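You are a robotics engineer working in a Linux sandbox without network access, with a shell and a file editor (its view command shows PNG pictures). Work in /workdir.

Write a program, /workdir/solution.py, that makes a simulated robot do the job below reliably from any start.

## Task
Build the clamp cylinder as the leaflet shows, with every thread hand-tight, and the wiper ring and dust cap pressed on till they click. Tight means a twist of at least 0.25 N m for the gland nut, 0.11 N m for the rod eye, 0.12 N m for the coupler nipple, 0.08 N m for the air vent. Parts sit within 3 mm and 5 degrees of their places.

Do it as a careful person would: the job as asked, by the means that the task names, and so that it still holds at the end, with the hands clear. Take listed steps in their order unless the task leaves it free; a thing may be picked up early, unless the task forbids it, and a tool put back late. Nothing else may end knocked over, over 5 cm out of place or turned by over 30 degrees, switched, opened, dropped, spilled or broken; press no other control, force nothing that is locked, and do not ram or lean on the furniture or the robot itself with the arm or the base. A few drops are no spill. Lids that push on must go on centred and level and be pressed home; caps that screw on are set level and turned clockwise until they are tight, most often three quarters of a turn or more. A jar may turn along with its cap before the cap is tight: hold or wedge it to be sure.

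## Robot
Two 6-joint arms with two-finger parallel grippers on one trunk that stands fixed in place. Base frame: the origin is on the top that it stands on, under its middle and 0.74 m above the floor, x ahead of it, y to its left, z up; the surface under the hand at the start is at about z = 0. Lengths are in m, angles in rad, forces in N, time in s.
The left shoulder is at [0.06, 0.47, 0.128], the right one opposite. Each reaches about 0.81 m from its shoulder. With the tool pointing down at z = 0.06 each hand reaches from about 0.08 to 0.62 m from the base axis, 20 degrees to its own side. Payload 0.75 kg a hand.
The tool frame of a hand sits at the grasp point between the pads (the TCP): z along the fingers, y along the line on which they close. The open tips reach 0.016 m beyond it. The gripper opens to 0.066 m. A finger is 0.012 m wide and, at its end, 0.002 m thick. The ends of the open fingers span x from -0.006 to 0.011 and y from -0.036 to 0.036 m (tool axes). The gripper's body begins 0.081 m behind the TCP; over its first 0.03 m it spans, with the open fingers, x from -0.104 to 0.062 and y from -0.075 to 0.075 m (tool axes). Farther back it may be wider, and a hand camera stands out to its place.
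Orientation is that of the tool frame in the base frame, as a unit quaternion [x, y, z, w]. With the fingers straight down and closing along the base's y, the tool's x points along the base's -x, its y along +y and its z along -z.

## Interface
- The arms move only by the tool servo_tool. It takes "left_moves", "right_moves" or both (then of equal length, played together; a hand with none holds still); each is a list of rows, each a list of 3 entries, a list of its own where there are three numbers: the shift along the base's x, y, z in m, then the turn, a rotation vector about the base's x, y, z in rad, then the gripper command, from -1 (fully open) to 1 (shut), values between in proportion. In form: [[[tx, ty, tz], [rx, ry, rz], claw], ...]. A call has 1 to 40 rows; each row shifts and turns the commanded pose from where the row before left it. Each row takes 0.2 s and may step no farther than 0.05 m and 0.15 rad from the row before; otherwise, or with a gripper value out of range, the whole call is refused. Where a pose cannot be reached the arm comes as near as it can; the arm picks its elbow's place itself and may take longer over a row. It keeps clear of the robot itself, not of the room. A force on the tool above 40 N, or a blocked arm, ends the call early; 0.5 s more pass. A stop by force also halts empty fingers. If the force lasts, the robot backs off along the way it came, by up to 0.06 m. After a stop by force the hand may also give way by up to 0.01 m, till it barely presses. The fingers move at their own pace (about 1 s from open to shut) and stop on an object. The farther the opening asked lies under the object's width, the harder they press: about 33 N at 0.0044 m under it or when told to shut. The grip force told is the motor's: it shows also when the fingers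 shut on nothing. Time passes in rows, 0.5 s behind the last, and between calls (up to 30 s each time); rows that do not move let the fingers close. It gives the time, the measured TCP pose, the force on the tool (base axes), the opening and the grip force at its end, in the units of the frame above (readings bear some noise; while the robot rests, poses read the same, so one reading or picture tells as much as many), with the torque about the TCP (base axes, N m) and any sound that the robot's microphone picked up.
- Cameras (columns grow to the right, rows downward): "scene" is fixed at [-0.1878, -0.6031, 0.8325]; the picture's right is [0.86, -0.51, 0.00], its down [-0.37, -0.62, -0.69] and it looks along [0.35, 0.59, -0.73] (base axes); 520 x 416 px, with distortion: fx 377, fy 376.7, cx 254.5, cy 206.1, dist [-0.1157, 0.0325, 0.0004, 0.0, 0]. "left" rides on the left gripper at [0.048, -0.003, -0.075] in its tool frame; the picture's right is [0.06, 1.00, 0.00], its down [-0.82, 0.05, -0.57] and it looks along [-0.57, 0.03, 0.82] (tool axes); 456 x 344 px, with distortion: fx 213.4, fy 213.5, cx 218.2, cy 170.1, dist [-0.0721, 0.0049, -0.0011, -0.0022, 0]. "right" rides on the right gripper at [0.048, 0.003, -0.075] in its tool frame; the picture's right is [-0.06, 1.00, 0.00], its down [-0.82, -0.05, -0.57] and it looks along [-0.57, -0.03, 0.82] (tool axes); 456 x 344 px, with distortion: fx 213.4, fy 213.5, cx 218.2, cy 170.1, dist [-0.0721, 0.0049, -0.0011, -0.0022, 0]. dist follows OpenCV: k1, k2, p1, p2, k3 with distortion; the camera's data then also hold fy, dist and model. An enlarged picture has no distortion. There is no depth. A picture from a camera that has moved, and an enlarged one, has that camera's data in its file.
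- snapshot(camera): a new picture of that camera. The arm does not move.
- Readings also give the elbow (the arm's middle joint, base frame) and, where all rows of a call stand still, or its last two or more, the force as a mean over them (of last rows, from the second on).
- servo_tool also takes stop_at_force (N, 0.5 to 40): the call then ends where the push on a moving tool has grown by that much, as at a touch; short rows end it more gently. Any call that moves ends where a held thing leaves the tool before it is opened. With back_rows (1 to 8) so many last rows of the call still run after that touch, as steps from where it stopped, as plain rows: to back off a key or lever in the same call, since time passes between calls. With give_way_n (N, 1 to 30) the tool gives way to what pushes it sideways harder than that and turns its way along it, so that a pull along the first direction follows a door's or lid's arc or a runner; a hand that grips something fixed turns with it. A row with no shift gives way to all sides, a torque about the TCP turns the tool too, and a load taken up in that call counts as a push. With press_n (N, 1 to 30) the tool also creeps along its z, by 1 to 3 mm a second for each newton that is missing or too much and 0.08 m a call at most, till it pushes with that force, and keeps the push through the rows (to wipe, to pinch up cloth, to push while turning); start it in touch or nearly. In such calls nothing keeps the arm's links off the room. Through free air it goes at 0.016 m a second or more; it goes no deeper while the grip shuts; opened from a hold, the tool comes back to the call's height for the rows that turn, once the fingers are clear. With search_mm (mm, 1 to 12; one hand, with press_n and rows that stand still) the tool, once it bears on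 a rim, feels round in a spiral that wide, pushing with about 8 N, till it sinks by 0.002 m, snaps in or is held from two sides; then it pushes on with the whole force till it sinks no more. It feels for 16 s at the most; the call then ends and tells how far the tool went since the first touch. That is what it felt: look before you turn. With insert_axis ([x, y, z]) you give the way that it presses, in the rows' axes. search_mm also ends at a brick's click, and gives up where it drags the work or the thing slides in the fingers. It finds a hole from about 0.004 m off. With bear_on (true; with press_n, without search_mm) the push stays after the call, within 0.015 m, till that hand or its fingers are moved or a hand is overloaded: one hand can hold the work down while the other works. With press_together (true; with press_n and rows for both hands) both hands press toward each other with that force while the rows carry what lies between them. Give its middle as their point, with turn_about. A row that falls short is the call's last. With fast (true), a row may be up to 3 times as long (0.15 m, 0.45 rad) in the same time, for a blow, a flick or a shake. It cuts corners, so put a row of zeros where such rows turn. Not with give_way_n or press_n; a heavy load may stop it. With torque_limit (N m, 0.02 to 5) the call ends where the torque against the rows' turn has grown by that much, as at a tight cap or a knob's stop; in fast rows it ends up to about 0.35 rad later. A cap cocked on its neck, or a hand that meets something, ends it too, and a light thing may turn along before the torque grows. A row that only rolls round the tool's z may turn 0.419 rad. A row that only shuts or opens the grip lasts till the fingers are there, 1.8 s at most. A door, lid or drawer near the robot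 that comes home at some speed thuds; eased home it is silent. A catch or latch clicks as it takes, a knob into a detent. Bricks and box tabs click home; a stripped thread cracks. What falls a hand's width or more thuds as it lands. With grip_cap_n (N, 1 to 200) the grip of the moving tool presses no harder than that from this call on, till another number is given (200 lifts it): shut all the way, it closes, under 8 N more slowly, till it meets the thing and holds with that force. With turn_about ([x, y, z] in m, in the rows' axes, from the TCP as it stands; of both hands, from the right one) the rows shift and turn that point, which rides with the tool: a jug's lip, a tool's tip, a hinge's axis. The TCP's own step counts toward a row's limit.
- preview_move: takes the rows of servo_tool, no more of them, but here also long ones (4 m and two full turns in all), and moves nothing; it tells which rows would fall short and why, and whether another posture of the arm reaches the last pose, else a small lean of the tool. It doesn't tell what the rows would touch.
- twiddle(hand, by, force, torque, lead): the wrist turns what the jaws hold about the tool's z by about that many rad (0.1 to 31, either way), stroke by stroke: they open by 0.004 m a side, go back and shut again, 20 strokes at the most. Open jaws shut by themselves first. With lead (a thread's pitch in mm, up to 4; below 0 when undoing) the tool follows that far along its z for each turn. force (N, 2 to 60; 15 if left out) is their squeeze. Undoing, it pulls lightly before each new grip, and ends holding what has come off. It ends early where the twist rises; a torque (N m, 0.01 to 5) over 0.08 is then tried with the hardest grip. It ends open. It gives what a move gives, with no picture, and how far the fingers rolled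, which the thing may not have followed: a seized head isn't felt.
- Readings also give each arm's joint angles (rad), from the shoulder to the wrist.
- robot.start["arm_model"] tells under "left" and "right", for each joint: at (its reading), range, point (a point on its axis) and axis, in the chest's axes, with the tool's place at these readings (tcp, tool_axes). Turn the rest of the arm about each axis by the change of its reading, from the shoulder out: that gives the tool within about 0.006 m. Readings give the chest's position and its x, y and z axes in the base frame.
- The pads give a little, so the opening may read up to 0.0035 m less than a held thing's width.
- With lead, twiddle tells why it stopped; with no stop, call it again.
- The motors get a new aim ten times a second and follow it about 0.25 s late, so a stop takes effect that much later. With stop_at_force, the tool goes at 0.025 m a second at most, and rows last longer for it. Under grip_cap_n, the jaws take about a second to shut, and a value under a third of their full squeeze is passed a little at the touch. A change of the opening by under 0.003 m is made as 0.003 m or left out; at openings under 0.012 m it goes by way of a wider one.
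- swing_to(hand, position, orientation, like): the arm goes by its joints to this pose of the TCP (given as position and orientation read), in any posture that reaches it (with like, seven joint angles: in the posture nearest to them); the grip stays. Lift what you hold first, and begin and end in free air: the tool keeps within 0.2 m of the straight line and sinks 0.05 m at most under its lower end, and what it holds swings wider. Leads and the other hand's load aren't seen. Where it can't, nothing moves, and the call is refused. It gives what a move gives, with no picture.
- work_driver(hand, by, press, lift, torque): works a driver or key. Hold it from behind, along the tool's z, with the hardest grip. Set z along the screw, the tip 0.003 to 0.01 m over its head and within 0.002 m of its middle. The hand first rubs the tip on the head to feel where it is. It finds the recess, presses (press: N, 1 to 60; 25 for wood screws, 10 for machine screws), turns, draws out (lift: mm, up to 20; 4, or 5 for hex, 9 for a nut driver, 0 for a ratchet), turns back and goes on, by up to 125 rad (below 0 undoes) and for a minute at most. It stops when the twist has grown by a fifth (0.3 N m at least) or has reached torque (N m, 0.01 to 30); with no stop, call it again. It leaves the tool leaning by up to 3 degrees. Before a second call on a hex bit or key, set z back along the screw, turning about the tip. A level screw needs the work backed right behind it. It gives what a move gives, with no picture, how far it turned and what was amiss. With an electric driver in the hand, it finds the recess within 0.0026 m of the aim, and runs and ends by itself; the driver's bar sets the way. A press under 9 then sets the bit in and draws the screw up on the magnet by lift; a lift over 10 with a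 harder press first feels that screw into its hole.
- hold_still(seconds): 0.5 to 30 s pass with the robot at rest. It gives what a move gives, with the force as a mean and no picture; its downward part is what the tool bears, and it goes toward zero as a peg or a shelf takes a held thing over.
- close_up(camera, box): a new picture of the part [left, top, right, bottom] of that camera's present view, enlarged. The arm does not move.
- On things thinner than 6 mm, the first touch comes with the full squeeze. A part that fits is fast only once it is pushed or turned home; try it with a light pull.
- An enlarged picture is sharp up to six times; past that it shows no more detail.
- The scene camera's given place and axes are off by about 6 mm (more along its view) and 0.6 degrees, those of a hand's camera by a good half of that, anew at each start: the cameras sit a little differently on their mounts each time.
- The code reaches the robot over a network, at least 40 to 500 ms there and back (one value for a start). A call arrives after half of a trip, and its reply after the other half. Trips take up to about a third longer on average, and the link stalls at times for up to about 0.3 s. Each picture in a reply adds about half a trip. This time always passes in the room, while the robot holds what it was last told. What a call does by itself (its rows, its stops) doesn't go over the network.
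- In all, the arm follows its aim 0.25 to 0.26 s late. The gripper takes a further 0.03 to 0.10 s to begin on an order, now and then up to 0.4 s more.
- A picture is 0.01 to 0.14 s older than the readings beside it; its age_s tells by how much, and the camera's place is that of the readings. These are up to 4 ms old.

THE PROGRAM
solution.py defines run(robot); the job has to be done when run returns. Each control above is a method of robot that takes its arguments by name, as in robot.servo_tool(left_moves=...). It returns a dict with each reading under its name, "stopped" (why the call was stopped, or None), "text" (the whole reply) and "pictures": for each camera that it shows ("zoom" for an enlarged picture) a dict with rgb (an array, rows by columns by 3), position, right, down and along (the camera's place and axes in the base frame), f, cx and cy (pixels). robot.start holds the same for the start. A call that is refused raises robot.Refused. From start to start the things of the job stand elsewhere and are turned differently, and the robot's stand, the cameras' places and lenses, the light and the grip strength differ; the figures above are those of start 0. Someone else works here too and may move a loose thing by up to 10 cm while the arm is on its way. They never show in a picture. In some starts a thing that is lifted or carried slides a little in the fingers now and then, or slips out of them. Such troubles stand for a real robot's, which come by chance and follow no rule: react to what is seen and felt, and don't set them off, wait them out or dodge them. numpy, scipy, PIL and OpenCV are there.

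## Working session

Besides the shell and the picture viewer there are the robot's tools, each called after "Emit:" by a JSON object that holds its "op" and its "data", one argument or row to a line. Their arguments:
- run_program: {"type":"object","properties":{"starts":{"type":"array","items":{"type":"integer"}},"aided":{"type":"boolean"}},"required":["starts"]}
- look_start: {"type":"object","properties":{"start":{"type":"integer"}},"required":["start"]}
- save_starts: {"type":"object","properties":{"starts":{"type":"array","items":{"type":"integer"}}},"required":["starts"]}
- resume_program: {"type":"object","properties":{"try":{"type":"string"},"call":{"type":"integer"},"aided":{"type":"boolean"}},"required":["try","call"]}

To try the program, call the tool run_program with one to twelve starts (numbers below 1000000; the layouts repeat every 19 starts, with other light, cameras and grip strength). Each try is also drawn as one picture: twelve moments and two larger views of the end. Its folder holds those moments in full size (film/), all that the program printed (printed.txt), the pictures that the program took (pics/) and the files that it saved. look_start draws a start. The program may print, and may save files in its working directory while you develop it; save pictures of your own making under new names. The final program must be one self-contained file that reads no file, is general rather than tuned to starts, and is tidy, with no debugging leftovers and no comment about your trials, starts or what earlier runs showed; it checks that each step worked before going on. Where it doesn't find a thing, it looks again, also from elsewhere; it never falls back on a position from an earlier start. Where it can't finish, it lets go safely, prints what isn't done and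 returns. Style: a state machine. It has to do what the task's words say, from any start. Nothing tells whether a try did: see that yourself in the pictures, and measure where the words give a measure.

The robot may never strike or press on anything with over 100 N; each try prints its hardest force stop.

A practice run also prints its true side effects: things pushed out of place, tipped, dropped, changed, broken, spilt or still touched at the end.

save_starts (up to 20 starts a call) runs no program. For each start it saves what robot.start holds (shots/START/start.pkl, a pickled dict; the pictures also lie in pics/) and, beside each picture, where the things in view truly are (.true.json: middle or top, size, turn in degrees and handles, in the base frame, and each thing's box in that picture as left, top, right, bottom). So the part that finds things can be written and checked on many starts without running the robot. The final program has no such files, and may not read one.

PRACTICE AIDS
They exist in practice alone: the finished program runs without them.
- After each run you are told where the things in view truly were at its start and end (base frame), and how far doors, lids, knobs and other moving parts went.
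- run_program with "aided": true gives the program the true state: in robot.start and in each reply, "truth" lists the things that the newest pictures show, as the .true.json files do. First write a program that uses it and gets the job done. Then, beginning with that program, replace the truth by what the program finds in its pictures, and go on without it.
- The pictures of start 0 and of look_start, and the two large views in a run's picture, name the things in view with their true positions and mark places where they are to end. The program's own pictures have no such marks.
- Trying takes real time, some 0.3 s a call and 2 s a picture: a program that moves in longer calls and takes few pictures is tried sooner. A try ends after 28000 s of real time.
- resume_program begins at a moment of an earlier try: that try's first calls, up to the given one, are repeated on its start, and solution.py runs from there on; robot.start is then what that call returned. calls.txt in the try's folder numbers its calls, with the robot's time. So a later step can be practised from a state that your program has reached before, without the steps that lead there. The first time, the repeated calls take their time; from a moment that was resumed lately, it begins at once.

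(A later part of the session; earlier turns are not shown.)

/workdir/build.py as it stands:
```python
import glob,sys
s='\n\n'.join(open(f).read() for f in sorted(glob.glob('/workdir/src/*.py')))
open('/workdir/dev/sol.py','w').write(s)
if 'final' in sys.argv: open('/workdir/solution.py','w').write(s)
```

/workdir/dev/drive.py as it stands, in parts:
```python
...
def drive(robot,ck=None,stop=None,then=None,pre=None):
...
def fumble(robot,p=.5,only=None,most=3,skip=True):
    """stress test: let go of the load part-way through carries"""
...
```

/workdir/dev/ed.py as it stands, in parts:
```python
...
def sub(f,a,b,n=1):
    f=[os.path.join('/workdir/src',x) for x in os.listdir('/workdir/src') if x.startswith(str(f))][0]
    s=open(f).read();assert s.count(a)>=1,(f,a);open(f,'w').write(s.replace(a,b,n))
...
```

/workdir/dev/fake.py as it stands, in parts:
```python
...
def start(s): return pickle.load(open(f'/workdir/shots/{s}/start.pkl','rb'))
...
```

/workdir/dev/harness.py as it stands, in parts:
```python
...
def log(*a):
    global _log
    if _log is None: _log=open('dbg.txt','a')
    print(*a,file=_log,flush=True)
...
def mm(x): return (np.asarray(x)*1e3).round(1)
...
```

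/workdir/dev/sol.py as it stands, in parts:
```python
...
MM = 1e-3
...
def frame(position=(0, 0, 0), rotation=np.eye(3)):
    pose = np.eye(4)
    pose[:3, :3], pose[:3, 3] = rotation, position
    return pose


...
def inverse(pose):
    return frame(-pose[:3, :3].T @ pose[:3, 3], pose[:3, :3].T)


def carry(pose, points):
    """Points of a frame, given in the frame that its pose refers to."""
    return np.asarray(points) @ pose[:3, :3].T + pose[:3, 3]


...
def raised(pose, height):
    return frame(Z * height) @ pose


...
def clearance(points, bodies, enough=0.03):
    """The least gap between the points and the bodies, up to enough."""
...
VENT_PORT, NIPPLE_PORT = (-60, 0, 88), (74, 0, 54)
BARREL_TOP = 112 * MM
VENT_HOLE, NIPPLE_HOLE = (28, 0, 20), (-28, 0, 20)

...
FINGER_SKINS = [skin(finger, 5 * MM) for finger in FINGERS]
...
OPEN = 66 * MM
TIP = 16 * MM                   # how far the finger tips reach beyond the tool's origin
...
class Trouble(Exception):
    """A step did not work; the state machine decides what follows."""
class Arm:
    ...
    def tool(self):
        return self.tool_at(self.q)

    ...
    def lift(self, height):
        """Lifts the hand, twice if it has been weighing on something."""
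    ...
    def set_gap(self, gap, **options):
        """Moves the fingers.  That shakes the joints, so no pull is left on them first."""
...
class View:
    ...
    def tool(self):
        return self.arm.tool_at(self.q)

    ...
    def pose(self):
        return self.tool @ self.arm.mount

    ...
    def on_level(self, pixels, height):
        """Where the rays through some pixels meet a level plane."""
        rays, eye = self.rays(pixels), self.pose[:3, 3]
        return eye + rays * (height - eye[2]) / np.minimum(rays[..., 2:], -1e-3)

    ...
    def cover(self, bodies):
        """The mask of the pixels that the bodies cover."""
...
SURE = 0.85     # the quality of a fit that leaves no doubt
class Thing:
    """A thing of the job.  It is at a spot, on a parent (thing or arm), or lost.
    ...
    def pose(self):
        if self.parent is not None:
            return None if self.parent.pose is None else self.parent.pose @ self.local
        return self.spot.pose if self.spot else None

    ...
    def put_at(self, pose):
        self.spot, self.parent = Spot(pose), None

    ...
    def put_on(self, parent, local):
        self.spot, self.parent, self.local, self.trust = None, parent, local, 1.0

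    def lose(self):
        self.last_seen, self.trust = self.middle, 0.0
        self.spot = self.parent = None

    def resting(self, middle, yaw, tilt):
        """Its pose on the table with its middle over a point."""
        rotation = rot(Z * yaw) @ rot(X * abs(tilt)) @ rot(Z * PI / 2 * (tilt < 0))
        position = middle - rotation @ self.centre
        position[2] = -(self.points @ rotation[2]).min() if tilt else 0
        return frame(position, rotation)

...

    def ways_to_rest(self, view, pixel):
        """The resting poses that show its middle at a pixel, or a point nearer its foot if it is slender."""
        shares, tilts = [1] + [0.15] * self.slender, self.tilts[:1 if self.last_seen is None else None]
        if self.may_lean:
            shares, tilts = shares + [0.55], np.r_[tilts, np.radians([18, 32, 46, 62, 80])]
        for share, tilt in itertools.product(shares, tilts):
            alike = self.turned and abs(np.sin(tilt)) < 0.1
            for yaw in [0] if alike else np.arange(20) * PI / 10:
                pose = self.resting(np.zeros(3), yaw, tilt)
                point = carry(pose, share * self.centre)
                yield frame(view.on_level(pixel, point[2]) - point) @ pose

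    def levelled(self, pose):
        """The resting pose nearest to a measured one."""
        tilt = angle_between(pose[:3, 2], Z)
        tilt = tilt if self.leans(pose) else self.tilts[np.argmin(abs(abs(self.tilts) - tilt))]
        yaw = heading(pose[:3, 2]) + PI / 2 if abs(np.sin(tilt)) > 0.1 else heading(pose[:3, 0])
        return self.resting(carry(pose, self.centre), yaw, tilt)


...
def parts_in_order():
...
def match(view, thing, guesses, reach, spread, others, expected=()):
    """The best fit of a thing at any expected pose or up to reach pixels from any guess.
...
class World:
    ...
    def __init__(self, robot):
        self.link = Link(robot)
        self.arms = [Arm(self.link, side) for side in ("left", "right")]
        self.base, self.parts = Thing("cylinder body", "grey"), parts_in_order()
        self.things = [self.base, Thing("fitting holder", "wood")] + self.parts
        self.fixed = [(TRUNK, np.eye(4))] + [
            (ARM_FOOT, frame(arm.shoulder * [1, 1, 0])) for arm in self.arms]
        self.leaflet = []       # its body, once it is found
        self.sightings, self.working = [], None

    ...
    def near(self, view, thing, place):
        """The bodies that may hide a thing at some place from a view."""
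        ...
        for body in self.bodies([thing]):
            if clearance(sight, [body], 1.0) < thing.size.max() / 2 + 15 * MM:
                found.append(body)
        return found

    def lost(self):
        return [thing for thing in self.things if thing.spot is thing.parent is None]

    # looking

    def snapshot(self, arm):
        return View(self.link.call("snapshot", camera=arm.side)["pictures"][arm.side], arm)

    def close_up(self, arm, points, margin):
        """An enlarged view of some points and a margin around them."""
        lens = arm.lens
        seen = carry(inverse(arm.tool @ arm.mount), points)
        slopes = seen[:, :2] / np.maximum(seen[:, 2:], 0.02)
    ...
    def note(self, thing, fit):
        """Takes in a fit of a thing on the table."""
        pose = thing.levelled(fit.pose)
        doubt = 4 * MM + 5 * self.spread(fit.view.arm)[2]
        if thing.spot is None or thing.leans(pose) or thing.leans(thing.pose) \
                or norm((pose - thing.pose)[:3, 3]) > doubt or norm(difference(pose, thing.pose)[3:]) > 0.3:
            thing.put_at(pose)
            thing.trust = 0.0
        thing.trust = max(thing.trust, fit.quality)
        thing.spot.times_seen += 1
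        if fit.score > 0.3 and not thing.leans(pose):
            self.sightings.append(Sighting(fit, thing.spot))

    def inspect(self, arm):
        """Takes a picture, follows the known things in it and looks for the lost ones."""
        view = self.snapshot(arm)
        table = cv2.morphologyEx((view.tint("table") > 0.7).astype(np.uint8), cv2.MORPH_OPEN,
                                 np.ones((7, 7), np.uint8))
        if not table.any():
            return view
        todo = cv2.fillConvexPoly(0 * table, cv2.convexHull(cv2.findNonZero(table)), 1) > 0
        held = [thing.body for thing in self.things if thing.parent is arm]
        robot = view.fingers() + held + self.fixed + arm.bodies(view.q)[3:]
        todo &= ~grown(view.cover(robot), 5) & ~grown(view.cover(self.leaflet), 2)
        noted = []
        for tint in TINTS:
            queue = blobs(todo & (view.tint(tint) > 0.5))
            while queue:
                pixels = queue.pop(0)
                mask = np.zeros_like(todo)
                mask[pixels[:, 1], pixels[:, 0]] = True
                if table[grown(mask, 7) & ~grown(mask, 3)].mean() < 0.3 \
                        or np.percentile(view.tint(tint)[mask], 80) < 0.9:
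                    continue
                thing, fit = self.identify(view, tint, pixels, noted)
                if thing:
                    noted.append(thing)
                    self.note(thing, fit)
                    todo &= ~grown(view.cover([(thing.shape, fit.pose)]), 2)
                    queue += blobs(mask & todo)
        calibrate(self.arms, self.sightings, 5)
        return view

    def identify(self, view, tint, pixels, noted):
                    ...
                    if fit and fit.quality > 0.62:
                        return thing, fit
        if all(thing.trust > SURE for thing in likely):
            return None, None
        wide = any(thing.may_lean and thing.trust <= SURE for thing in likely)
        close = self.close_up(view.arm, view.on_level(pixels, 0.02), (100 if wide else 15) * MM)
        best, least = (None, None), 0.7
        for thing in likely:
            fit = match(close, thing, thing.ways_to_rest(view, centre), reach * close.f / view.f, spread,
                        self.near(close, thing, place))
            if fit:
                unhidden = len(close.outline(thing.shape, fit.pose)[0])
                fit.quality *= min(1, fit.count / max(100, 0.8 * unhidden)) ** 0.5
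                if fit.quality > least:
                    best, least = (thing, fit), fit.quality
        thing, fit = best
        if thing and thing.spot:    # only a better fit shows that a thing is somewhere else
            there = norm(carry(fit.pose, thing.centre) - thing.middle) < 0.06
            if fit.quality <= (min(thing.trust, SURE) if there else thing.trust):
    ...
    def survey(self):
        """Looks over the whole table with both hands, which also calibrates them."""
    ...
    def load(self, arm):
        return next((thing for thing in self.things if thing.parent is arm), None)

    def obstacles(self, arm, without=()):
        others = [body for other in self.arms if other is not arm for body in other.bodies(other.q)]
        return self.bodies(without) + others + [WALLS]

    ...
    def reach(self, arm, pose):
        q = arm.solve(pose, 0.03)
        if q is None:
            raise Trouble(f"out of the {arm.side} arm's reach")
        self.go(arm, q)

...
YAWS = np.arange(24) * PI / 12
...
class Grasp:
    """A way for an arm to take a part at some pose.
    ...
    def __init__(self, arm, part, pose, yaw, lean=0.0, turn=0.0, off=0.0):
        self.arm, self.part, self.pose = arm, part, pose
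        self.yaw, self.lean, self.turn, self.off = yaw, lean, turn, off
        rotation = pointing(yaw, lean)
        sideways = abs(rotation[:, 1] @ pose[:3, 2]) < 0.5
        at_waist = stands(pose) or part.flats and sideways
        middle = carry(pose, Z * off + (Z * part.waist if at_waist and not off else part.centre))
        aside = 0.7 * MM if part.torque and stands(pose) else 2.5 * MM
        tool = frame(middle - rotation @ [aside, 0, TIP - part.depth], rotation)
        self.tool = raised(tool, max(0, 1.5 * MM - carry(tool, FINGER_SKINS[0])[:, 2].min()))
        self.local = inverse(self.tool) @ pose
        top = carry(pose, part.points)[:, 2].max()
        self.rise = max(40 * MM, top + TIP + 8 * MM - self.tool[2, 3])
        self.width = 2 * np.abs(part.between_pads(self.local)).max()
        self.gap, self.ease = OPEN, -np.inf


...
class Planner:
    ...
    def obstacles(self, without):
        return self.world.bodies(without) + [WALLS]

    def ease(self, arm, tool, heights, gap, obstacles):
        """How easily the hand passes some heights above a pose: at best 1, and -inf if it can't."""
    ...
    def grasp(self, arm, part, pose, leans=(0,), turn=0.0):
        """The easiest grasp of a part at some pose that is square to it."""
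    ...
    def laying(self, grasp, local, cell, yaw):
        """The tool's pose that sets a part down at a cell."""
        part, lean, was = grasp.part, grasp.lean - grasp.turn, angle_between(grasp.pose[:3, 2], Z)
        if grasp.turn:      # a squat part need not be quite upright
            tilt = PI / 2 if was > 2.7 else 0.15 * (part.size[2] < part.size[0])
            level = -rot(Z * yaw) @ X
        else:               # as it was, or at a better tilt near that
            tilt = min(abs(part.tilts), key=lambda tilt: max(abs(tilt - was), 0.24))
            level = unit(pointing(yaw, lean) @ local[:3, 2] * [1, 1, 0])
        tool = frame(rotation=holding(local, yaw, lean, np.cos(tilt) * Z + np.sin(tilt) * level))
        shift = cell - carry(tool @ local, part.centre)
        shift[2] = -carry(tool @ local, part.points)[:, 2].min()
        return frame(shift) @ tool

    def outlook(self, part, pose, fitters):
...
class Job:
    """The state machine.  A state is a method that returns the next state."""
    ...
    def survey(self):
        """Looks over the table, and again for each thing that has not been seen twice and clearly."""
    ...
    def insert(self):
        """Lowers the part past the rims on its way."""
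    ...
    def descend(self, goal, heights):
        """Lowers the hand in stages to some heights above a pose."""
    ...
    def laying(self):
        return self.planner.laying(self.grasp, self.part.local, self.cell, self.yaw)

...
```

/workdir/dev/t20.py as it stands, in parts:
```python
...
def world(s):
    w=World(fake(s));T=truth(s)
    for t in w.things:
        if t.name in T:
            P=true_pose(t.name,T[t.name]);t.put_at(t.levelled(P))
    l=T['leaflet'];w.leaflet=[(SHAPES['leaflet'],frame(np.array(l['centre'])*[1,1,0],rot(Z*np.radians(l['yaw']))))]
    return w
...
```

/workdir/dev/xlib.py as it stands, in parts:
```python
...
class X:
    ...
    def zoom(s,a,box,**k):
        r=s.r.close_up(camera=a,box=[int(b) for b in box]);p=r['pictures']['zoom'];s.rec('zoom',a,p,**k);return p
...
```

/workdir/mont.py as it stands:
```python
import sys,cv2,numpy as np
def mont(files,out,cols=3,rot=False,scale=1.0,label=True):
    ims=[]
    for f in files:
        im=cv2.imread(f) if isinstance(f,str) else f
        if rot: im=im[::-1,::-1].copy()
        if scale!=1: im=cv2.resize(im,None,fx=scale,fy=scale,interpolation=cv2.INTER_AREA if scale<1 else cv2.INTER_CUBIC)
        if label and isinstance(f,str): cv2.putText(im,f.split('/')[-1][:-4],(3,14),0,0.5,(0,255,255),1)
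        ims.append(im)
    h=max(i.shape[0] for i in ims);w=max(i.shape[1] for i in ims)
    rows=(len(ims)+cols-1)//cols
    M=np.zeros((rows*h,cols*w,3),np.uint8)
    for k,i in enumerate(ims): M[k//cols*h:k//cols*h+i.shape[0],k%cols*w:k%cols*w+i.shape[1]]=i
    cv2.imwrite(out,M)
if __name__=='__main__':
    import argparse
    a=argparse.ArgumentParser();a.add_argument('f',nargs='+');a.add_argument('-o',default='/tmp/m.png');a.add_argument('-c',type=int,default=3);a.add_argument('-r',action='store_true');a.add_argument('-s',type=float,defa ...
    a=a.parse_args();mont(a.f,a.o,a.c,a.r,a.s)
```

```bash
cd /workdir; awk '$2>1400 && $2<1800' runs/077_start4030/calls.txt | awk '{printf "%s:%s:%s ", $1,$2,substr($4,1,3)}'; echo; ls runs/077_start4030/pics | sort -n | head -20; cat src/20_solids.py
```

```text
780:1402.6:ser 781:1402.8:sna 782:1403.0:clo 783:1403.9:clo 784:1409.9:ser 785:1410.0:sna 786:1410.8:clo 787:1411.7:clo 788:1417.5:ser 789:1417.7:sna 790:1418.2:clo 791:1419.0:clo 792:1422.2:ser 793:1422.4:sna 794:1423.0:clo 795:1423.8:clo 796:1424.7:clo 797:1429.2:ser 798:1429.3:sna 799:1430.0:clo 800:1430.7:clo 801:1431.5:clo 802:1438.9:ser 803:1439.0:sna 804:1439.3:clo 805:1440.1:clo 806:1440.9:clo 807:1445.3:ser 808:1445.5:sna 809:1445.9:clo 810:1449.2:ser 811:1449.4:sna 812:1449.7:clo 813:1450.8:clo 814:1451.6:clo 815:1452.5:clo 816:1459.5:ser 817:1463.9:ser 818:1464.1:sna 819:1464.7:clo 820:1472.9:ser 821:1473.1:sna 822:1473.4:clo 823:1477.4:ser 824:1477.6:sna 825:1478.2:clo 826:1483.5:ser 827:1483.6:sna 828:1483.9:clo 829:1487.8:ser 830:1487.9:sna 831:1488.5:clo 832:1495.4:ser 833:1495.6:sna 834:1495.9:clo 835:1498.8:ser 836:1499.0:sna 837:1501.3:ser 838:1501.5:sna 839:1505.8:ser 840:1505.9:sna 841:1512.0:ser 842:1516.9:ser 843:1517.0:clo 844:1518.5:ser 845:1520.4:ser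 846:1526.3:ser 847:1526.5:sna 848:1527.1:clo 849:1534.4:ser 850:1534.6:sna 851:1535.2:clo 852:1536.0:clo 853:1541.5:ser 854:1541.7:sna 855:1542.3:clo 856:1551.6:ser 857:1558.8:ser 858:1559.0:sna 859:1559.6:clo 860:1560.4:clo 861:1565.4:ser 862:1565.6:sna 863:1566.3:clo 864:1572.1:ser 865:1572.3:sna 866:1572.9:clo 867:1578.6:ser 868:1583.0:ser 869:1583.2:sna 870:1583.8:clo 871:1587.8:ser 872:1588.0:sna 873:1588.6:clo 874:1589.4:clo 875:1596.5:ser 876:1596.7:sna 877:1602.6:ser 878:1602.8:sna 879:1603.4:clo 880:1604.2:clo 881:1608.1:ser 882:1608.3:sna 883:1608.8:clo 884:1609.6:clo 885:1613.1:ser 886:1613.2:sna 887:1613.9:clo 888:1614.7:clo 889:1617.9:ser 890:1618.0:sna 891:1620.7:ser 892:1620.8:sna 893:1621.5:clo 894:1622.3:clo 895:1626.2:ser 896:1626.4:sna 897:1627.0:clo 898:1634.6:ser 899:1638.8:ser 900:1638.9:sna 901:1639.6:clo 902:1647.9:ser 903:1648.0:sna 904:1648.5:clo 905:1652.7:ser 906:1652.9:sna 907:1653.5:clo 908:1658.7:ser 909:1658.8:sna 910:1659.1:clo 911:1663.0:ser 912:1663.2:sna 913:1663.8:clo 914:1670.8:ser 915:1671.0:sna 916:1671.2:clo 917:1674.3:ser 918:1674.5:sna 919:1676.8:ser 920:1677.0:sna 921:1681.3:ser 922:1681.5:sna 923:1683.5:ser 924:1685.4:ser 925:1691.1:ser 926:1695.9:ser 927:1696.1:sna 928:1696.7:clo 929:1697.5:clo 930:1702.9:ser 931:1703.1:sna 932:1703.7:clo 933:1712.7:ser 934:1712.8:sna 935:1713.4:clo 936:1717.6:ser 937:1724.6:ser 938:1724.8:sna 939:1725.4:clo 940:1726.2:clo 941:1731.5:ser 942:1731.7:sna 943:1732.3:clo 944:1738.1:ser 945:1738.3:sna 946:1738.9:clo 947:1744.7:ser 948:1748.8:ser 949:1749.0:sna 950:1749.6:clo 951:1750.4:clo 952:1754.5:ser 953:1754.7:sna 954:1755.3:clo 955:1756.1:clo 956:1763.2:ser 957:1763.3:sna 958:1769.3:ser 959:1769.4:sna 960:1770.0:clo 961:1770.8:clo 962:1774.7:ser 963:1774.9:sna 964:1775.5:clo 965:1776.3:clo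 966:1779.9:ser 967:1780.1:sna 968:1780.7:clo 969:1781.5:clo 970:1784.6:ser 971:1784.8:sna 972:1787.5:ser 973:1787.7:sna 974:1788.3:clo 975:1789.2:clo 976:1793.1:ser 977:1793.3:sna 978:1793.9:clo 
000_left.json
000_left.png
000_right.json
000_right.png
000_scene.json
000_scene.png
005_left.json
005_left.png
008_left.json
008_left.png
009_zoom.json
009_zoom.png
010_zoom.json
010_zoom.png
011_zoom.json
011_zoom.png
012_zoom.json
012_zoom.png
013_zoom.json
013_zoom.png
# ---------------------------------------------------------------- solids

def along_line(a, b, spacing):
    """Evenly spread points on a line, and its direction at each."""
    count = int(round(norm(b - a) / spacing))
    share = (np.arange(count)[:, None] + 0.5) / max(count, 1)
    return a + share * (b - a), np.tile(unit(b - a), (count, 1))


class Lathe:
    """A turned solid, or a bore if cut; the profile lists (radius, height) in mm."""

    def __init__(self, profile, at=(0, 0, 0), turn=(0, 0, 0), cut=False):
        self.profile = np.array(profile, float) * MM
        self.pose = frame(np.array(at) * MM, rot(turn))
        self.local = inverse(self.pose)
        self.cut = cut
        low, high = self.profile[0, 1], self.profile[-1, 1]
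        self.centre = carry(self.pose, Z * (low + high) / 2)
        self.radius = np.hypot(self.profile[:, 0].max(), (high - low) / 2)
        self.points = self.skin(4 * MM)

    def gap(self, points):
        """Roughly the distance to the surface, negative inside."""
        x, y, z = np.moveaxis(carry(self.local, points), -1, 0)
        radii, heights = self.profile.T
        beyond = np.maximum(heights[0] - z, z - heights[-1])
        return np.maximum(np.hypot(x, y) - np.interp(z, heights, radii), beyond)

    def edges(self, eye, spacing):
        """Points and directions of its rims, and of its outline from the eye."""
        found = []
        slopes = np.arctan2(*np.diff(self.profile, axis=0).T)
        for radius, height in self.profile[np.r_[True, abs(np.diff(slopes)) > 0.4, True]]:
            count = max(12, int(2 * PI * radius / spacing))
            a = np.arange(count) * 2 * PI / count
            ring = np.c_[np.cos(a), np.sin(a), 0 * a]
            found.append((radius * ring + Z * height, np.cross(Z, ring)))
        eye = carry(self.local, eye)
        for (r0, z0), (r1, z1) in zip(self.profile, self.profile[1:]):
            if self.cut or z1 - z0 < spacing:
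                continue
            level = r0 + (r1 - r0) / (z1 - z0) * (eye[2] - z0)
            if abs(level) >= norm(eye[:2]):
                continue
            for a in heading(eye) + np.arccos(level / norm(eye[:2])) * np.array([-1, 1]):
                out = np.array([np.cos(a), np.sin(a), 0])
                found.append(along_line(r0 * out + Z * z0, r1 * out + Z * z1, spacing))
        points, directions = map(np.vstack, zip(*found))
        return carry(self.pose, points), directions @ self.pose[:3, :3].T

    def skin(self, spacing):
        """Points all over its surface."""
        radii, heights = self.profile.T
        levels = np.r_[heights, np.arange(heights[0], heights[-1], 2 * spacing)[1:]]
        radii = np.r_[radii, np.interp(levels[len(radii):], heights, radii)]
        count = 4 * int(np.clip(PI * radii.max() / spacing / 2, 3, 6))
        angles = np.arange(count) * 2 * PI / count
        rings = [np.c_[r * np.cos(angles), r * np.sin(angles), np.full(count, z)]
                 for r, z in zip(radii, levels)]
        return carry(self.pose, np.vstack(rings))


class Block:
    """The convex solid around some corners, given in mm."""

    cut = False

    def __init__(self, corners):
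        self.corners = np.array(corners, float) * MM
        hull = ConvexHull(self.corners)
        self.planes = np.unique(hull.equations.round(6), axis=0)
        self.lines = [
            self.corners[np.intersect1d(hull.simplices[i], hull.simplices[j])]
            for i, around in enumerate(hull.neighbors) for j in around
            if i < j and hull.equations[i, :3] @ hull.equations[j, :3] < 0.98]
        self.centre = self.corners.mean(0)
        self.radius = norm(self.corners - self.centre, axis=1).max()
        self.points = self.skin(4 * MM)

    def gap(self, points):
        return (points @ self.planes[:, :3].T + self.planes[:, 3]).max(-1)

    def edges(self, eye, spacing):
        return tuple(map(np.vstack, zip(*(along_line(a, b, spacing) for a, b in self.lines))))

    def skin(self, spacing):
        return np.vstack([self.corners, self.edges(None, spacing)[0]])


def box(xs, ys, zs):
    return Block(grid(xs, ys, zs))


def prism(sides, across, zs):
    """A regular prism with a pair of flats facing along y."""
    angles = PI / 2 + (np.arange(sides) + 0.5) * 2 * PI / sides
    radius = across / 2 / np.cos(PI / sides)
    return Block([(radius * np.cos(a), radius * np.sin(a), z) for a in angles for z in zs])


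def bore(radius, low, high, at=(0, 0, 0), turn=(0, 0, 0)):
    return Lathe([(radius, low), (radius, high)], at, turn, cut=True)


def within(shape, points):
    """Which points lie inside a shape, which is a list of solids."""
    inside = np.zeros(points.shape[:-1], bool)
    for solid in sorted(shape, key=lambda solid: solid.cut):
        near = ((points - solid.centre) ** 2).sum(-1) < (solid.radius + MM) ** 2
        if near.any():
            gap = solid.gap(points[near])
            if solid.cut:
                inside[near] &= gap > 0.1 * MM
            else:
                inside[near] |= gap < -0.1 * MM
    return inside


SIGHT_STEPS = np.cumsum(np.linspace(0.4, 5, 90)) * MM


def hidden(points, eye, bodies):
    """Which points the bodies, pairs of shape and pose, hide from the eye."""
    rays, lengths = unit(eye - points), norm(eye - points, axis=1)
    blocked = np.zeros(len(points), bool)
    for shape, pose in bodies:
        centres = carry(pose, [solid.centre for solid in shape])[:, None] - points
        radii = np.array([solid.radius for solid in shape])[:, None]
        ahead = np.clip((centres * rays).sum(-1), 0, lengths)
        near = norm(centres - ahead[..., None] * rays, axis=-1) < radii
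        which = np.flatnonzero(near.any(0) & ~blocked)
        if len(which):
            first = np.where(near, np.maximum(ahead - radii, 0), np.inf).min(0)[which]
            steps = np.minimum(first[:, None] + SIGHT_STEPS, lengths[which, None])
            probes = points[which, None] + rays[which, None] * steps[..., None]
            blocked[which] = within(shape, carry(inverse(pose), probes)).any(1)
    return blocked


def clearance(points, bodies, enough=0.03):
    """The least gap between the points and the bodies, up to enough."""
    least, low, high = enough, points.min(0), points.max(0)
    for shape, pose in bodies:
        centres = carry(pose, [solid.centre for solid in shape])
        for solid, off in zip(shape, norm(np.maximum(np.maximum(low - centres, centres - high), 0), axis=1)):
            if not solid.cut and off < solid.radius + least:
                least = min(least, solid.gap(carry(inverse(pose), points)).min())
    return least


def gaps(points, bodies):
    """The gap between each point and the nearest of the bodies."""
    return np.min([solid.gap(carry(inverse(pose), points))
                   for shape, pose in bodies for solid in shape if not solid.cut], axis=0)
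```

```bash
cd /workdir; awk '$2>1190 && $2<1402' runs/077_start4030/calls.txt | awk '{printf "%s:%s ", $1,substr($4,1,3)}'; echo; P=runs/077_start4030/pics; F=$(ls $P/*.png | awk -F/ '{n=$NF+0; if(n>=740 && n<=846) print n,$0}' | sort -n | cut -d' ' -f2 | grep zoom); echo $F | wc -w; python3 mont.py $(echo $F | tr ' ' '\n' | awk 'NR<=14 || NR%4==0' | head -24) $P/843_zoom.png -c 5 -s 0.55 -o /tmp/a.png
```

```text
674:clo 675:ser 676:ser 677:ser 678:ser 679:ser 680:ser 681:ser 682:ser 683:clo 684:clo 685:ser 686:ser 687:ser 688:ser 689:ser 690:ser 691:ser 692:ser 693:ser 694:clo 695:clo 696:ser 697:ser 698:ser 699:ser 700:ser 701:ser 702:ser 703:ser 704:ser 705:ser 706:ser 707:clo 708:clo 709:ser 710:clo 711:ser 712:ser 713:ser 714:ser 715:ser 716:clo 717:ser 718:clo 719:clo 720:ser 721:ser 722:ser 723:ser 724:ser 725:ser 726:ser 727:ser 728:ser 729:ser 730:ser 731:ser 732:ser 733:ser 734:ser 735:ser 736:ser 737:ser 738:clo 739:clo 740:ser 741:clo 742:ser 743:ser 744:ser 745:ser 746:ser 747:clo 748:ser 749:ser 750:ser 751:ser 752:sna 753:clo 754:clo 755:ser 756:sna 757:clo 758:ser 759:sna 760:clo 761:clo 762:clo 763:ser 764:ser 765:sna 766:clo 767:ser 768:sna 769:clo 770:ser 771:sna 772:clo 773:clo 774:ser 775:ser 776:sna 777:clo 778:clo 779:clo 
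29[ WARN:0@0.104] global loadsave.cpp:275 findDecoder imread_('runs/077_start4030/pics/843_zoom.png'): can't open/read file: check file path/integrity
Traceback (most recent call last):
  File "/workdir/mont.py", line 18, in <module>
    a=a.parse_args();mont(a.f,a.o,a.c,a.r,a.s)
                     ~~~~^^^^^^^^^^^^^^^^^^^^^
  File "/workdir/mont.py", line 7, in mont
    if scale!=1: im=cv2.resize(im,None,fx=scale,fy=scale,interpolation=cv2.INTER_AREA if scale<1 else cv2.INTER_CUBIC)
                    ~~~~~~~~~~^^^^^^^^^^^^^^^^^^^^^^^^^^^^^^^^^^^^^^^^^^^^^^^^^^^^^^^^^^^^^^^^^^^^^^^^^^^^^^^^^^^^^^^^
cv2.error: OpenCV(4.12.0) /io/opencv/modules/imgproc/src/resize.cpp:4208: error: (-215:Assertion failed) !ssize.empty() in function 'resize'
```

View /tmp/a.png

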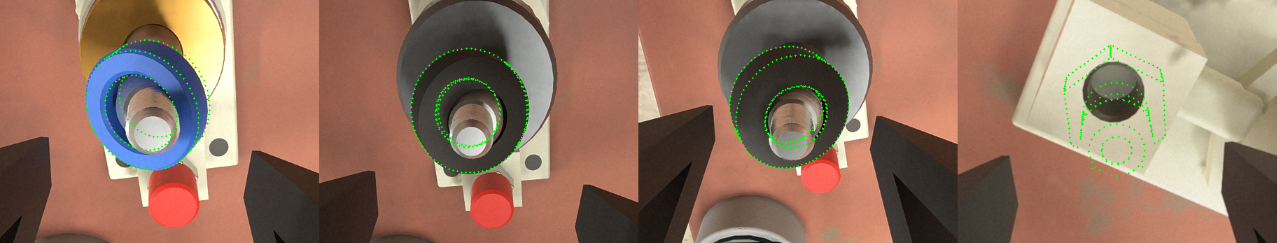

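```bash
cd /workdir; P=runs/077_start4030/pics; python3 - <<'E'
import glob,os
calls=[l.split() for l in open('/workdir/runs/077_start4030/calls.txt')]
z=[int(c[0]) for c in calls if c[3]=='close_up']
f=sorted(glob.glob('/workdir/runs/077_start4030/pics/*zoom.png'),key=lambda f:int(os.path.basename(f).split('_')[0]))
print(len(z),len(f),f[-1], z[len(f)-1])
sel=[(n,p) for n,p in zip(z,f) if n>=738][:25]
print([n for n,p in sel])
os.system('python3 /workdir/mont.py '+' '.join(p for n,p in sel)+' -c 5 -s 0.55 -o /tmp/b.png')
E
ls $P | sort -n | tail -3
```

```text
548 548 /workdir/runs/077_start4030/pics/1986_zoom.png 1909
[738, 739, 741, 747, 753, 754, 757, 760, 761, 762, 766, 769, 772, 773, 777, 778, 779, 782, 783, 786, 787, 790, 791, 794, 795]
1983_zoom.png
1986_zoom.json
1986_zoom.png
```

View /tmp/b.png

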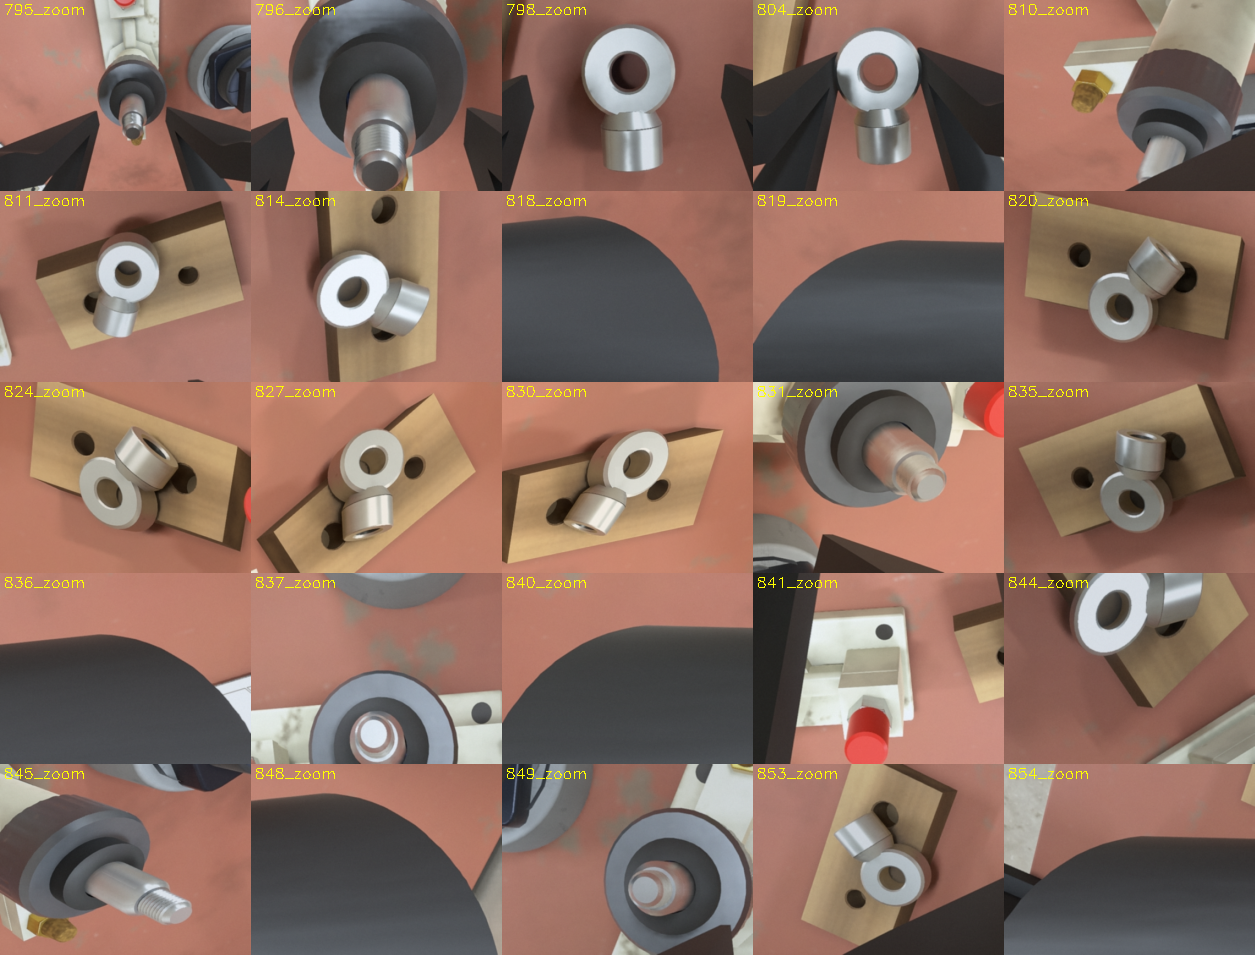

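```bash
cd /workdir/dev; cat ed.py; cp -r ../src src_076; grep -n "VENT_HOLE\|NIPPLE_HOLE\|things\[1\]" ../src/*.py; python3 - <<'E'
from ed import *
sub(30,"BARREL_TOP = 112 * MM\n","BARREL_TOP, HOLDER_TOP = 112 * MM, 20 * MM\n")
sub(60,"    def ways_to_rest(self, view, pixel):\n","    def ways_to_rest(self, view, pixel, floor=0.0):\n")
sub(60,"view.on_level(pixel, point[2]) - point","view.on_level(pixel, floor + point[2]) - point")
sub(65,'''        self.base, self.parts = Thing("cylinder body", "grey"), parts_in_order()
        self.things = [self.base, Thing("fitting holder", "wood")] + self.parts
''','''        self.base, self.holder = Thing("cylinder body", "grey"), Thing("fitting holder", "wood")
        self.parts = parts_in_order()
        self.things = [self.base, self.holder] + self.parts
''')
sub(65,'''    # looking
''','''    def ledges(self, things):
        """The bodies on which one of some things may lie: the holder, for a short part once lost."""
        fallen = any(part in things and part.last_seen is not None and not part.slender for part in self.parts)
        return [self.holder.body] if fallen and self.holder.spot else []

    def floor(self, thing, pose):
        """The height of what bears a thing at some pose."""
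        below = np.r_[carry(pose, thing.centre)[:2], HOLDER_TOP / 2]
        return HOLDER_TOP * (clearance(below[None], self.ledges([thing])) < 0)

    # looking
''')
sub(65,"        pose = thing.levelled(fit.pose)\n","        pose = raised(thing.levelled(fit.pose), self.floor(thing, fit.pose))\n")
sub(65,'''        noted = []
''','''        table |= view.cover(self.ledges([thing for thing in self.things if thing.trust <= SURE]))
        noted = []
''')
sub(65,'''            fit = match(close, thing, thing.ways_to_rest(view, centre), reach * close.f / view.f, spread,
                        self.near(close, thing, place))
''','''            guesses = [pose for floor in (0, HOLDER_TOP) for pose in thing.ways_to_rest(view, centre, floor)
                       if self.floor(thing, pose) >= floor]
            fit = match(close, thing, guesses, reach * close.f / view.f, spread,
                        self.near(close, thing, place))
''')
sub(70,'''        self.tool = raised(tool, max(0, 1.5 * MM - carry(tool, FINGER_SKINS[0])[:, 2].min()))
        self.local = inverse(self.tool) @ pose
        top = carry(pose, part.points)[:, 2].max()
        self.rise = max(40 * MM, top + TIP + 8 * MM - self.tool[2, 3])
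''','''        heights = carry(pose, part.points)[:, 2]
        self.tool = raised(tool, max(0, heights.min() + 1.5 * MM - carry(tool, FINGER_SKINS[0])[:, 2].min()))
        self.local = inverse(self.tool) @ pose
        self.rise = max(40 * MM, heights.max() + TIP + 8 * MM - self.tool[2, 3])
''')
sub(70,'''        shift[2] = -carry(tool @ local, part.points)[:, 2].min()
        return frame(shift) @ tool
''','''        shift[2] = -carry(tool @ local, part.points)[:, 2].min()
        return raised(frame(shift) @ tool, self.world.floor(part, frame(cell)))
''')
E
cd ..; python3 build.py; awk 'length>110' dev/sol.py; grep -n "^TIP" dev/sol.py; cd dev; python3 - <<'E'
import sol,final_076 as old,numpy as np
for p,o in zip(sol.parts_in_order(),old.parts_in_order()):
    d=[]
    for t in p.tilts:
        P=p.resting(np.zeros(3),.3,t)
        for lean in(-.6,-.3,0,.3,.87):
            for yaw in (0,1,2):
                d.append(abs(sol.Grasp(None,p,P,yaw,lean).tool-old.Grasp(None,o,P,yaw,lean).tool).max())
    P=sol.frame(sol.Z*p.seat)
    print(p,round(max(d)*1e3,2),abs(sol.Grasp(None,p,P,0).tool-old.Grasp(None,o,P,0).tool).max())
E
```

```text
import os
def sub(f,a,b,n=1):
    f=[os.path.join('/workdir/src',x) for x in os.listdir('/workdir/src') if x.startswith(str(f))][0]
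    s=open(f).read();assert s.count(a)>=1,(f,a);open(f,'w').write(s.replace(a,b,n))
def span(f,a,b,new):
    """replace from a up to (not including) b"""
    f=[os.path.join('/workdir/src',x) for x in os.listdir('/workdir/src') if x.startswith(str(f))][0]
    s=open(f).read();i=s.index(a);j=s.index(b,i+1) if b else len(s);open(f,'w').write(s[:i]+new+s[j:])
../src/30_shapes.py:5:VENT_HOLE, NIPPLE_HOLE = (28, 0, 20), (-28, 0, 20)
../src/30_shapes.py:17:        bore(5.6, -15, 0, VENT_HOLE), bore(7.2, -15, 0, NIPPLE_HOLE)],
        fallen = any(part in things and part.last_seen is not None and not part.slender for part in self.parts)
351:TIP = 16 * MM                   # how far the finger tips reach beyond the tool's origin
air vent 0.0 0.0
coupler nipple 0.0 0.0
dust cap 0.0 0.0
piston rod 0.0 0.0
stop tube 0.0 0.0
return spring 0.0 0.0
guide bush 0.0 0.0
rod seal 0.0 0.0
gland nut 0.0 0.0
wiper ring 0.3 0.0
rod eye 0.0 0.0
```

```bash
cd /workdir/dev; python3 - <<'E'
from ed import *
sub(65,'''        fallen = any(part in things and part.last_seen is not None and not part.slender for part in self.parts)
        return [self.holder.body] if fallen and self.holder.spot else []
''','''        fallen = {part for part in self.parts if part.last_seen is not None and not part.slender}
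        return [self.holder.body] if self.holder.spot and fallen & set(things) else []
''')
E
cat >> drive.py <<'E'
def onto_holder(robot):
    """stress test: drop each part on the holder after its first pick"""
    rng=np.random.default_rng(int(abs(robot.start['left_position'][0]*1e4+robot.start['pictures']['left']['f']*1e3)))
    fumble(robot,0);done={'piston rod'};p0=sol.Job.pick
    def pick(j):
        r=p0(j);w,a,p=j.world,j.arm,j.part
        if p.name in done: return r
        at=rng.uniform(-1,1,3)*[40*MM,16*MM,0];cell=carry(w.holder.pose,at);turn=j.grasp.turn;j.grasp.turn=0.;opts=[]
        for yaw in YAWS:
            t=j.planner.laying(j.grasp,p.local,cell,yaw);t=raised(t,26*MM-carry(t@p.local,p.points)[:,2].min())
            opts.append((j.planner.ease(a,t,(0,.02,.05),j.grasp.width+16*MM,j.planner.obstacles([p])),yaw,t))
        e,yaw,t=max(opts,key=lambda o:o[0]);j.grasp.turn=turn
        if e<-.6: return r
        done.add(p.name);w.reach(a,raised(t,25*MM));j.descend(t,(12*MM,2*MM));a.set_gap(j.grasp.width+16*MM)
        log('FUMBLE',p,'row 0 rel',mm(at));print('onto holder:',p);a.lift(60*MM);a.set_gap(0);j.efforts=0;raise Trouble('fumbled')
    sol.Job.pick=pick
E
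cd ..; python3 build.py; awk 'length>110' dev/sol.py; cat > solution.py <<'E'
import sys; sys.path.insert(0,'/workdir/dev')
from drive import *
def pre(j):
    w=j.world
    for p in w.parts[:-1]: p.put_on(w.base,frame(p.port+Z*p.seat))
    j.todo=w.parts[-1:];j.part=j.todo[0];e=j.part
    e.put_on(w.base,frame(-Z))
    for a in w.arms: a.set_gap(OPEN)
    w.survey()
    for t in w.things[:2]: log(t,mm(t.middle),t.trust)
    e.put_at(frame([.1,-.22,.08]));e.lose()
    return j.choose
def run(robot): drive(robot,pre=pre)
E
```

```text
(no output)
```

Emit:
{"op": "resume_program", "data": {
  "try": "077_start4030",
  "call": 752
}}

```text
start 4030: the program crashed; ended at 1340 s after 0 calls; force stops 0; side effects: none; picture: runs/078_start4030/film.png
truly, at the start (base frame, m): cylinder body middle [0.125, -0.046, 0.056], turned -103.0 degrees; piston rod middle [0.064, 0.305, 0.08], turned -123.0 degrees; stop tube middle [0.289, 0.328, 0.015], turned -139.0 degrees; return spring middle [0.208, 0.27, 0.027], turned -102.0 degrees; guide bush middle [0.316, 0.149, 0.011], turned 169.0 degrees; rod seal middle [0.219, 0.007, 0.004], turned 9.0 degrees; coupler nipple middle [0.318, -0.021, 0.011], turned -120.0 degrees; air vent middle [0.211, -0.285, 0.009], turned -71.0 degrees; dust cap middle [0.1, -0.336, 0.011], turned -80.0 degrees; gland nut middle [0.386, -0.252, 0.02], turned 179.0 degrees; wiper ring middle [0.255, -0.088, 0.006], turned -62.0 degrees; rod eye middle [0.021, -0.238, 0.011], turned 21.0 degrees; leaflet middle [0.507, 0.202, 0.133], turned -88.0 degrees; fitting holder middle [0.1, -0.225, 0.01], turned -90.0 degrees
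truly, at the end (base frame, m): cylinder body middle [0.125, -0.052, 0.056], turned -103.0 degrees; piston rod middle [0.127, -0.041, 0.104], turned 42.0 degrees; stop tube middle [0.126, -0.041, 0.059], turned -151.0 degrees; return spring middle [0.126, -0.041, 0.071], turned -90.0 degrees; guide bush middle [0.127, -0.041, 0.109], turned 173.0 degrees; rod seal middle [0.127, -0.041, 0.124], turned 41.0 degrees; coupler nipple middle [0.11, -0.113, 0.063], turned -179.0 degrees; air vent middle [0.141, 0.017, 0.095], turned -180.0 degrees; dust cap middle [0.11, -0.113, 0.076], turned -91.0 degrees; gland nut middle [0.127, -0.041, 0.119], turned 17.0 degrees; wiper ring middle [0.127, -0.041, 0.139], turned -53.0 degrees; rod eye middle [0.113, -0.218, 0.03], turned 57.0 degrees; fitting holder middle [0.1, -0.225, 0.01], turned -90.0 degrees; leaflet middle [0.507, 0.202, 0.133], turned -88.0 degrees
Traceback (most recent call last):
  File "solution.py", line 13, in run
    def run(robot): drive(robot,pre=pre)
                    ~~~~~^^^^^^^^^^^^^^^
  File "/workdir/dev/drive.py", line 76, in drive
    job,state=job_for(robot,ck)
              ~~~~~~~^^^^^^^^^^
  File "/workdir/dev/drive.py", line 64, in job_for
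    if ck is None: return Job(Logged(robot)),None
                          ~~~^^^^^^^^^^^^^^^
  File "/workdir/dev/sol.py", line 1775, in __init__
    self.world = World(robot)
                 ~~~~~^^^^^^^
  File "/workdir/dev/sol.py", line 1147, in __init__
    self.arms = [Arm(self.link, side) for side in ("left", "right")]
                 ~~~^^^^^^^^^^^^^^^^^
  File "/workdir/dev/sol.py", line 387, in __init__
    self.lens = start["pictures"][side]
                ~~~~~~~~~~~~~~~~~^^^^^^
KeyError: 'left'
```

Emit:
{"op": "save_starts", "data": {
  "starts": [4030]
}}

```text
shots/4030: start.pkl, pics/000_scene.true.json, pics/000_right.true.json, pics/000_left.true.json
```

```bash
cd /workdir; sed -n 1,75p src/40_arm.py; cat > solution.py <<'E'
import sys; sys.path.insert(0,'/workdir/dev')
from drive import *
def run(robot):
    now=dict(robot.start);robot.start=pickle.load(open('/workdir/shots/4030/start.pkl','rb'))
    def pre(j):
        w=j.world;w.link.last.update(now)
        for p in w.parts[:-1]: p.put_on(w.base,frame(p.port+Z*p.seat))
        j.todo=w.parts[-1:];j.part=j.todo[0];e=j.part
        e.put_on(w.base,frame(-Z))
        ARMS
        for a in w.arms: a.set_gap(OPEN)
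        w.survey()
        for t in w.things[:2]: log(t,mm(t.middle),t.trust)
        e.put_at(frame([.1,-.22,.08]));e.lose()
        return j.choose
    drive(robot,pre=pre)
E
```

```text
# ---------------------------------------------------------------- the arms

OPEN = 66 * MM
TIP = 16 * MM                   # how far the finger tips reach beyond the tool's origin
WRIST_FRICTION = 0.1            # the part of a twist reading that never reaches the fingers
FAST, SLOW = 35 * MM, 8 * MM    # ways per row


class Trouble(Exception):
    """A step did not work; the state machine decides what follows."""


class Arm:
    """One arm: its kinematics, its calibration and its moves.

    Joint vectors are in the motors' terms, mirrored for the left arm so that
    both arms are alike.  Poses are the true ones as far as calibrated.
    """

    JOINTS = [0, 1, 3, 4, 5, 6]
    AXES = np.array([Z, Y, Y, Z, Y, Z])
    DEAD_BAND = np.array([3.2, 5.5, 5, 0.5, 0.5, 2]) * 1e-3

    def __init__(self, link, side):
        self.link, self.side = link, side
        start = link.last
        model = start["arm_model"][side]
        points = np.array(model["point"])[self.JOINTS] + start["chest position"]
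        axes = np.array(model["axis"])[self.JOINTS]
        angles = np.array(model["at"])[self.JOINTS]
        self.signs = np.where(self.AXES[:, 2] > 0, np.sign(axes[0, 2]), 1)
        self.limits = np.sort(np.array(model["range"])[self.JOINTS].T * self.signs, axis=0)
        self.shoulder = points[1]
        turns = self.turns(angles * self.signs)
        tool = frame(np.add(model["tcp"], start["chest position"]), turns[5])
        self.upper = turns[1].T @ (points[2] - points[1]) * [1, 0, 1]
        self.fore = norm(points[4] - points[2])
        self.flange = frame(Z * norm(tool[:3, 3] - points[4]))
        self.offsets = np.zeros(6)
        self.lens = start["pictures"][side]
        self.given_mount = inverse(tool) @ camera_pose(self.lens)
        self.mount = self.given_mount
        self.slack = np.zeros(6)
        self.claw = -1.0
        self.table_colour = np.array([0.43, -0.18])

    # kinematics

    def turns(self, q):
        return list(itertools.accumulate(map(rot, self.AXES * q[:, None]), np.matmul))

    def chain(self, q):
        """The tool's pose, and a point and the axis of each joint."""
        turns = self.turns(q)
        elbow = self.shoulder + turns[1] @ self.upper
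        wrist = elbow + turns[2][:, 2] * self.fore
        points = np.array([self.shoulder] * 2 + [elbow] + [wrist] * 3)
        axes = np.einsum("ijk,ik->ij", turns, self.AXES)
        return frame(wrist, turns[5]) @ self.flange, points, axes

    def tool_at(self, q):
        return self.chain(q + self.offsets)[0]

    def solve(self, pose, spare=0.06):
        """The joints for a pose, elbow up and wrist bent down, or None."""
        wrist = pose @ inverse(self.flange)
        arm = wrist[:3, 3] - self.shoulder
        upper, span = norm(self.upper), norm(arm)
        bend = (span ** 2 - upper ** 2 - self.fore ** 2) / (2 * upper * self.fore)
        if abs(bend) > 0.985:
            return None
        bend, crook = np.arccos(bend), np.arctan2(self.upper[0], self.upper[2])
        lean = np.arccos(arm[2] / span) - np.arcsin(self.fore * np.sin(bend) / span)
        q = np.array([heading(arm), lean - crook, bend + crook, 0, 0, 0])
        rest = rot(Y * -(q[1] + q[2])) @ rot(Z * -q[0]) @ wrist[:3, :3]
```

```bash
cd /workdir; sed -i '/ARMS/d' solution.py; cat solution.py | wc -l
```

```text
15
```

Emit:
{"op": "resume_program", "data": {
  "try": "077_start4030",
  "call": 752
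}}

```text
start 4030: the program ran to its end; ended at 1763 s after 231 calls; force stops 2, the hardest at 46 N; side effects: none; picture: runs/080_start4030/film.png
truly, at the start (base frame, m): cylinder body middle [0.125, -0.046, 0.056], turned -103.0 degrees; piston rod middle [0.064, 0.305, 0.08], turned -123.0 degrees; stop tube middle [0.289, 0.328, 0.015], turned -139.0 degrees; return spring middle [0.208, 0.27, 0.027], turned -102.0 degrees; guide bush middle [0.316, 0.149, 0.011], turned 169.0 degrees; rod seal middle [0.219, 0.007, 0.004], turned 9.0 degrees; coupler nipple middle [0.318, -0.021, 0.011], turned -120.0 degrees; air vent middle [0.211, -0.285, 0.009], turned -71.0 degrees; dust cap middle [0.1, -0.336, 0.011], turned -80.0 degrees; gland nut middle [0.386, -0.252, 0.02], turned 179.0 degrees; wiper ring middle [0.255, -0.088, 0.006], turned -62.0 degrees; rod eye middle [0.021, -0.238, 0.011], turned 21.0 degrees; leaflet middle [0.507, 0.202, 0.133], turned -88.0 degrees; fitting holder middle [0.1, -0.225, 0.01], turned -90.0 degrees
truly, at the end (base frame, m): cylinder body middle [0.125, -0.052, 0.056], turned -103.0 degrees; piston rod middle [0.127, -0.041, 0.104], turned 42.0 degrees; rod seal middle [0.127, -0.041, 0.124], turned 41.0 degrees; coupler nipple middle [0.11, -0.113, 0.063], turned -179.0 degrees; air vent middle [0.141, 0.017, 0.095], turned -180.0 degrees; dust cap middle [0.11, -0.113, 0.076], turned -91.0 degrees; gland nut middle [0.127, -0.041, 0.119], turned 17.0 degrees; wiper ring middle [0.127, -0.041, 0.139], turned -53.0 degrees; rod eye middle [0.127, -0.041, 0.197], turned -74.0 degrees; leaflet middle [0.507, 0.202, 0.133], turned -88.0 degrees; fitting holder middle [0.109, -0.227,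 0.01], turned -92.0 degrees
pick: something is in the hand's way
pick: something is in the hand's way
pick: the fingers did not close on the rod eye
pick: the fingers did not close on the rod eye
pick: stopped in row 2 (right hand): the force on the tool passed its limit at 46 N (the readings are from after the stop); the commanded pose is now the measured one
pick: the hand cannot get at the rod eye
pick: the rod eye is not where it was
Not done: rod eye
```

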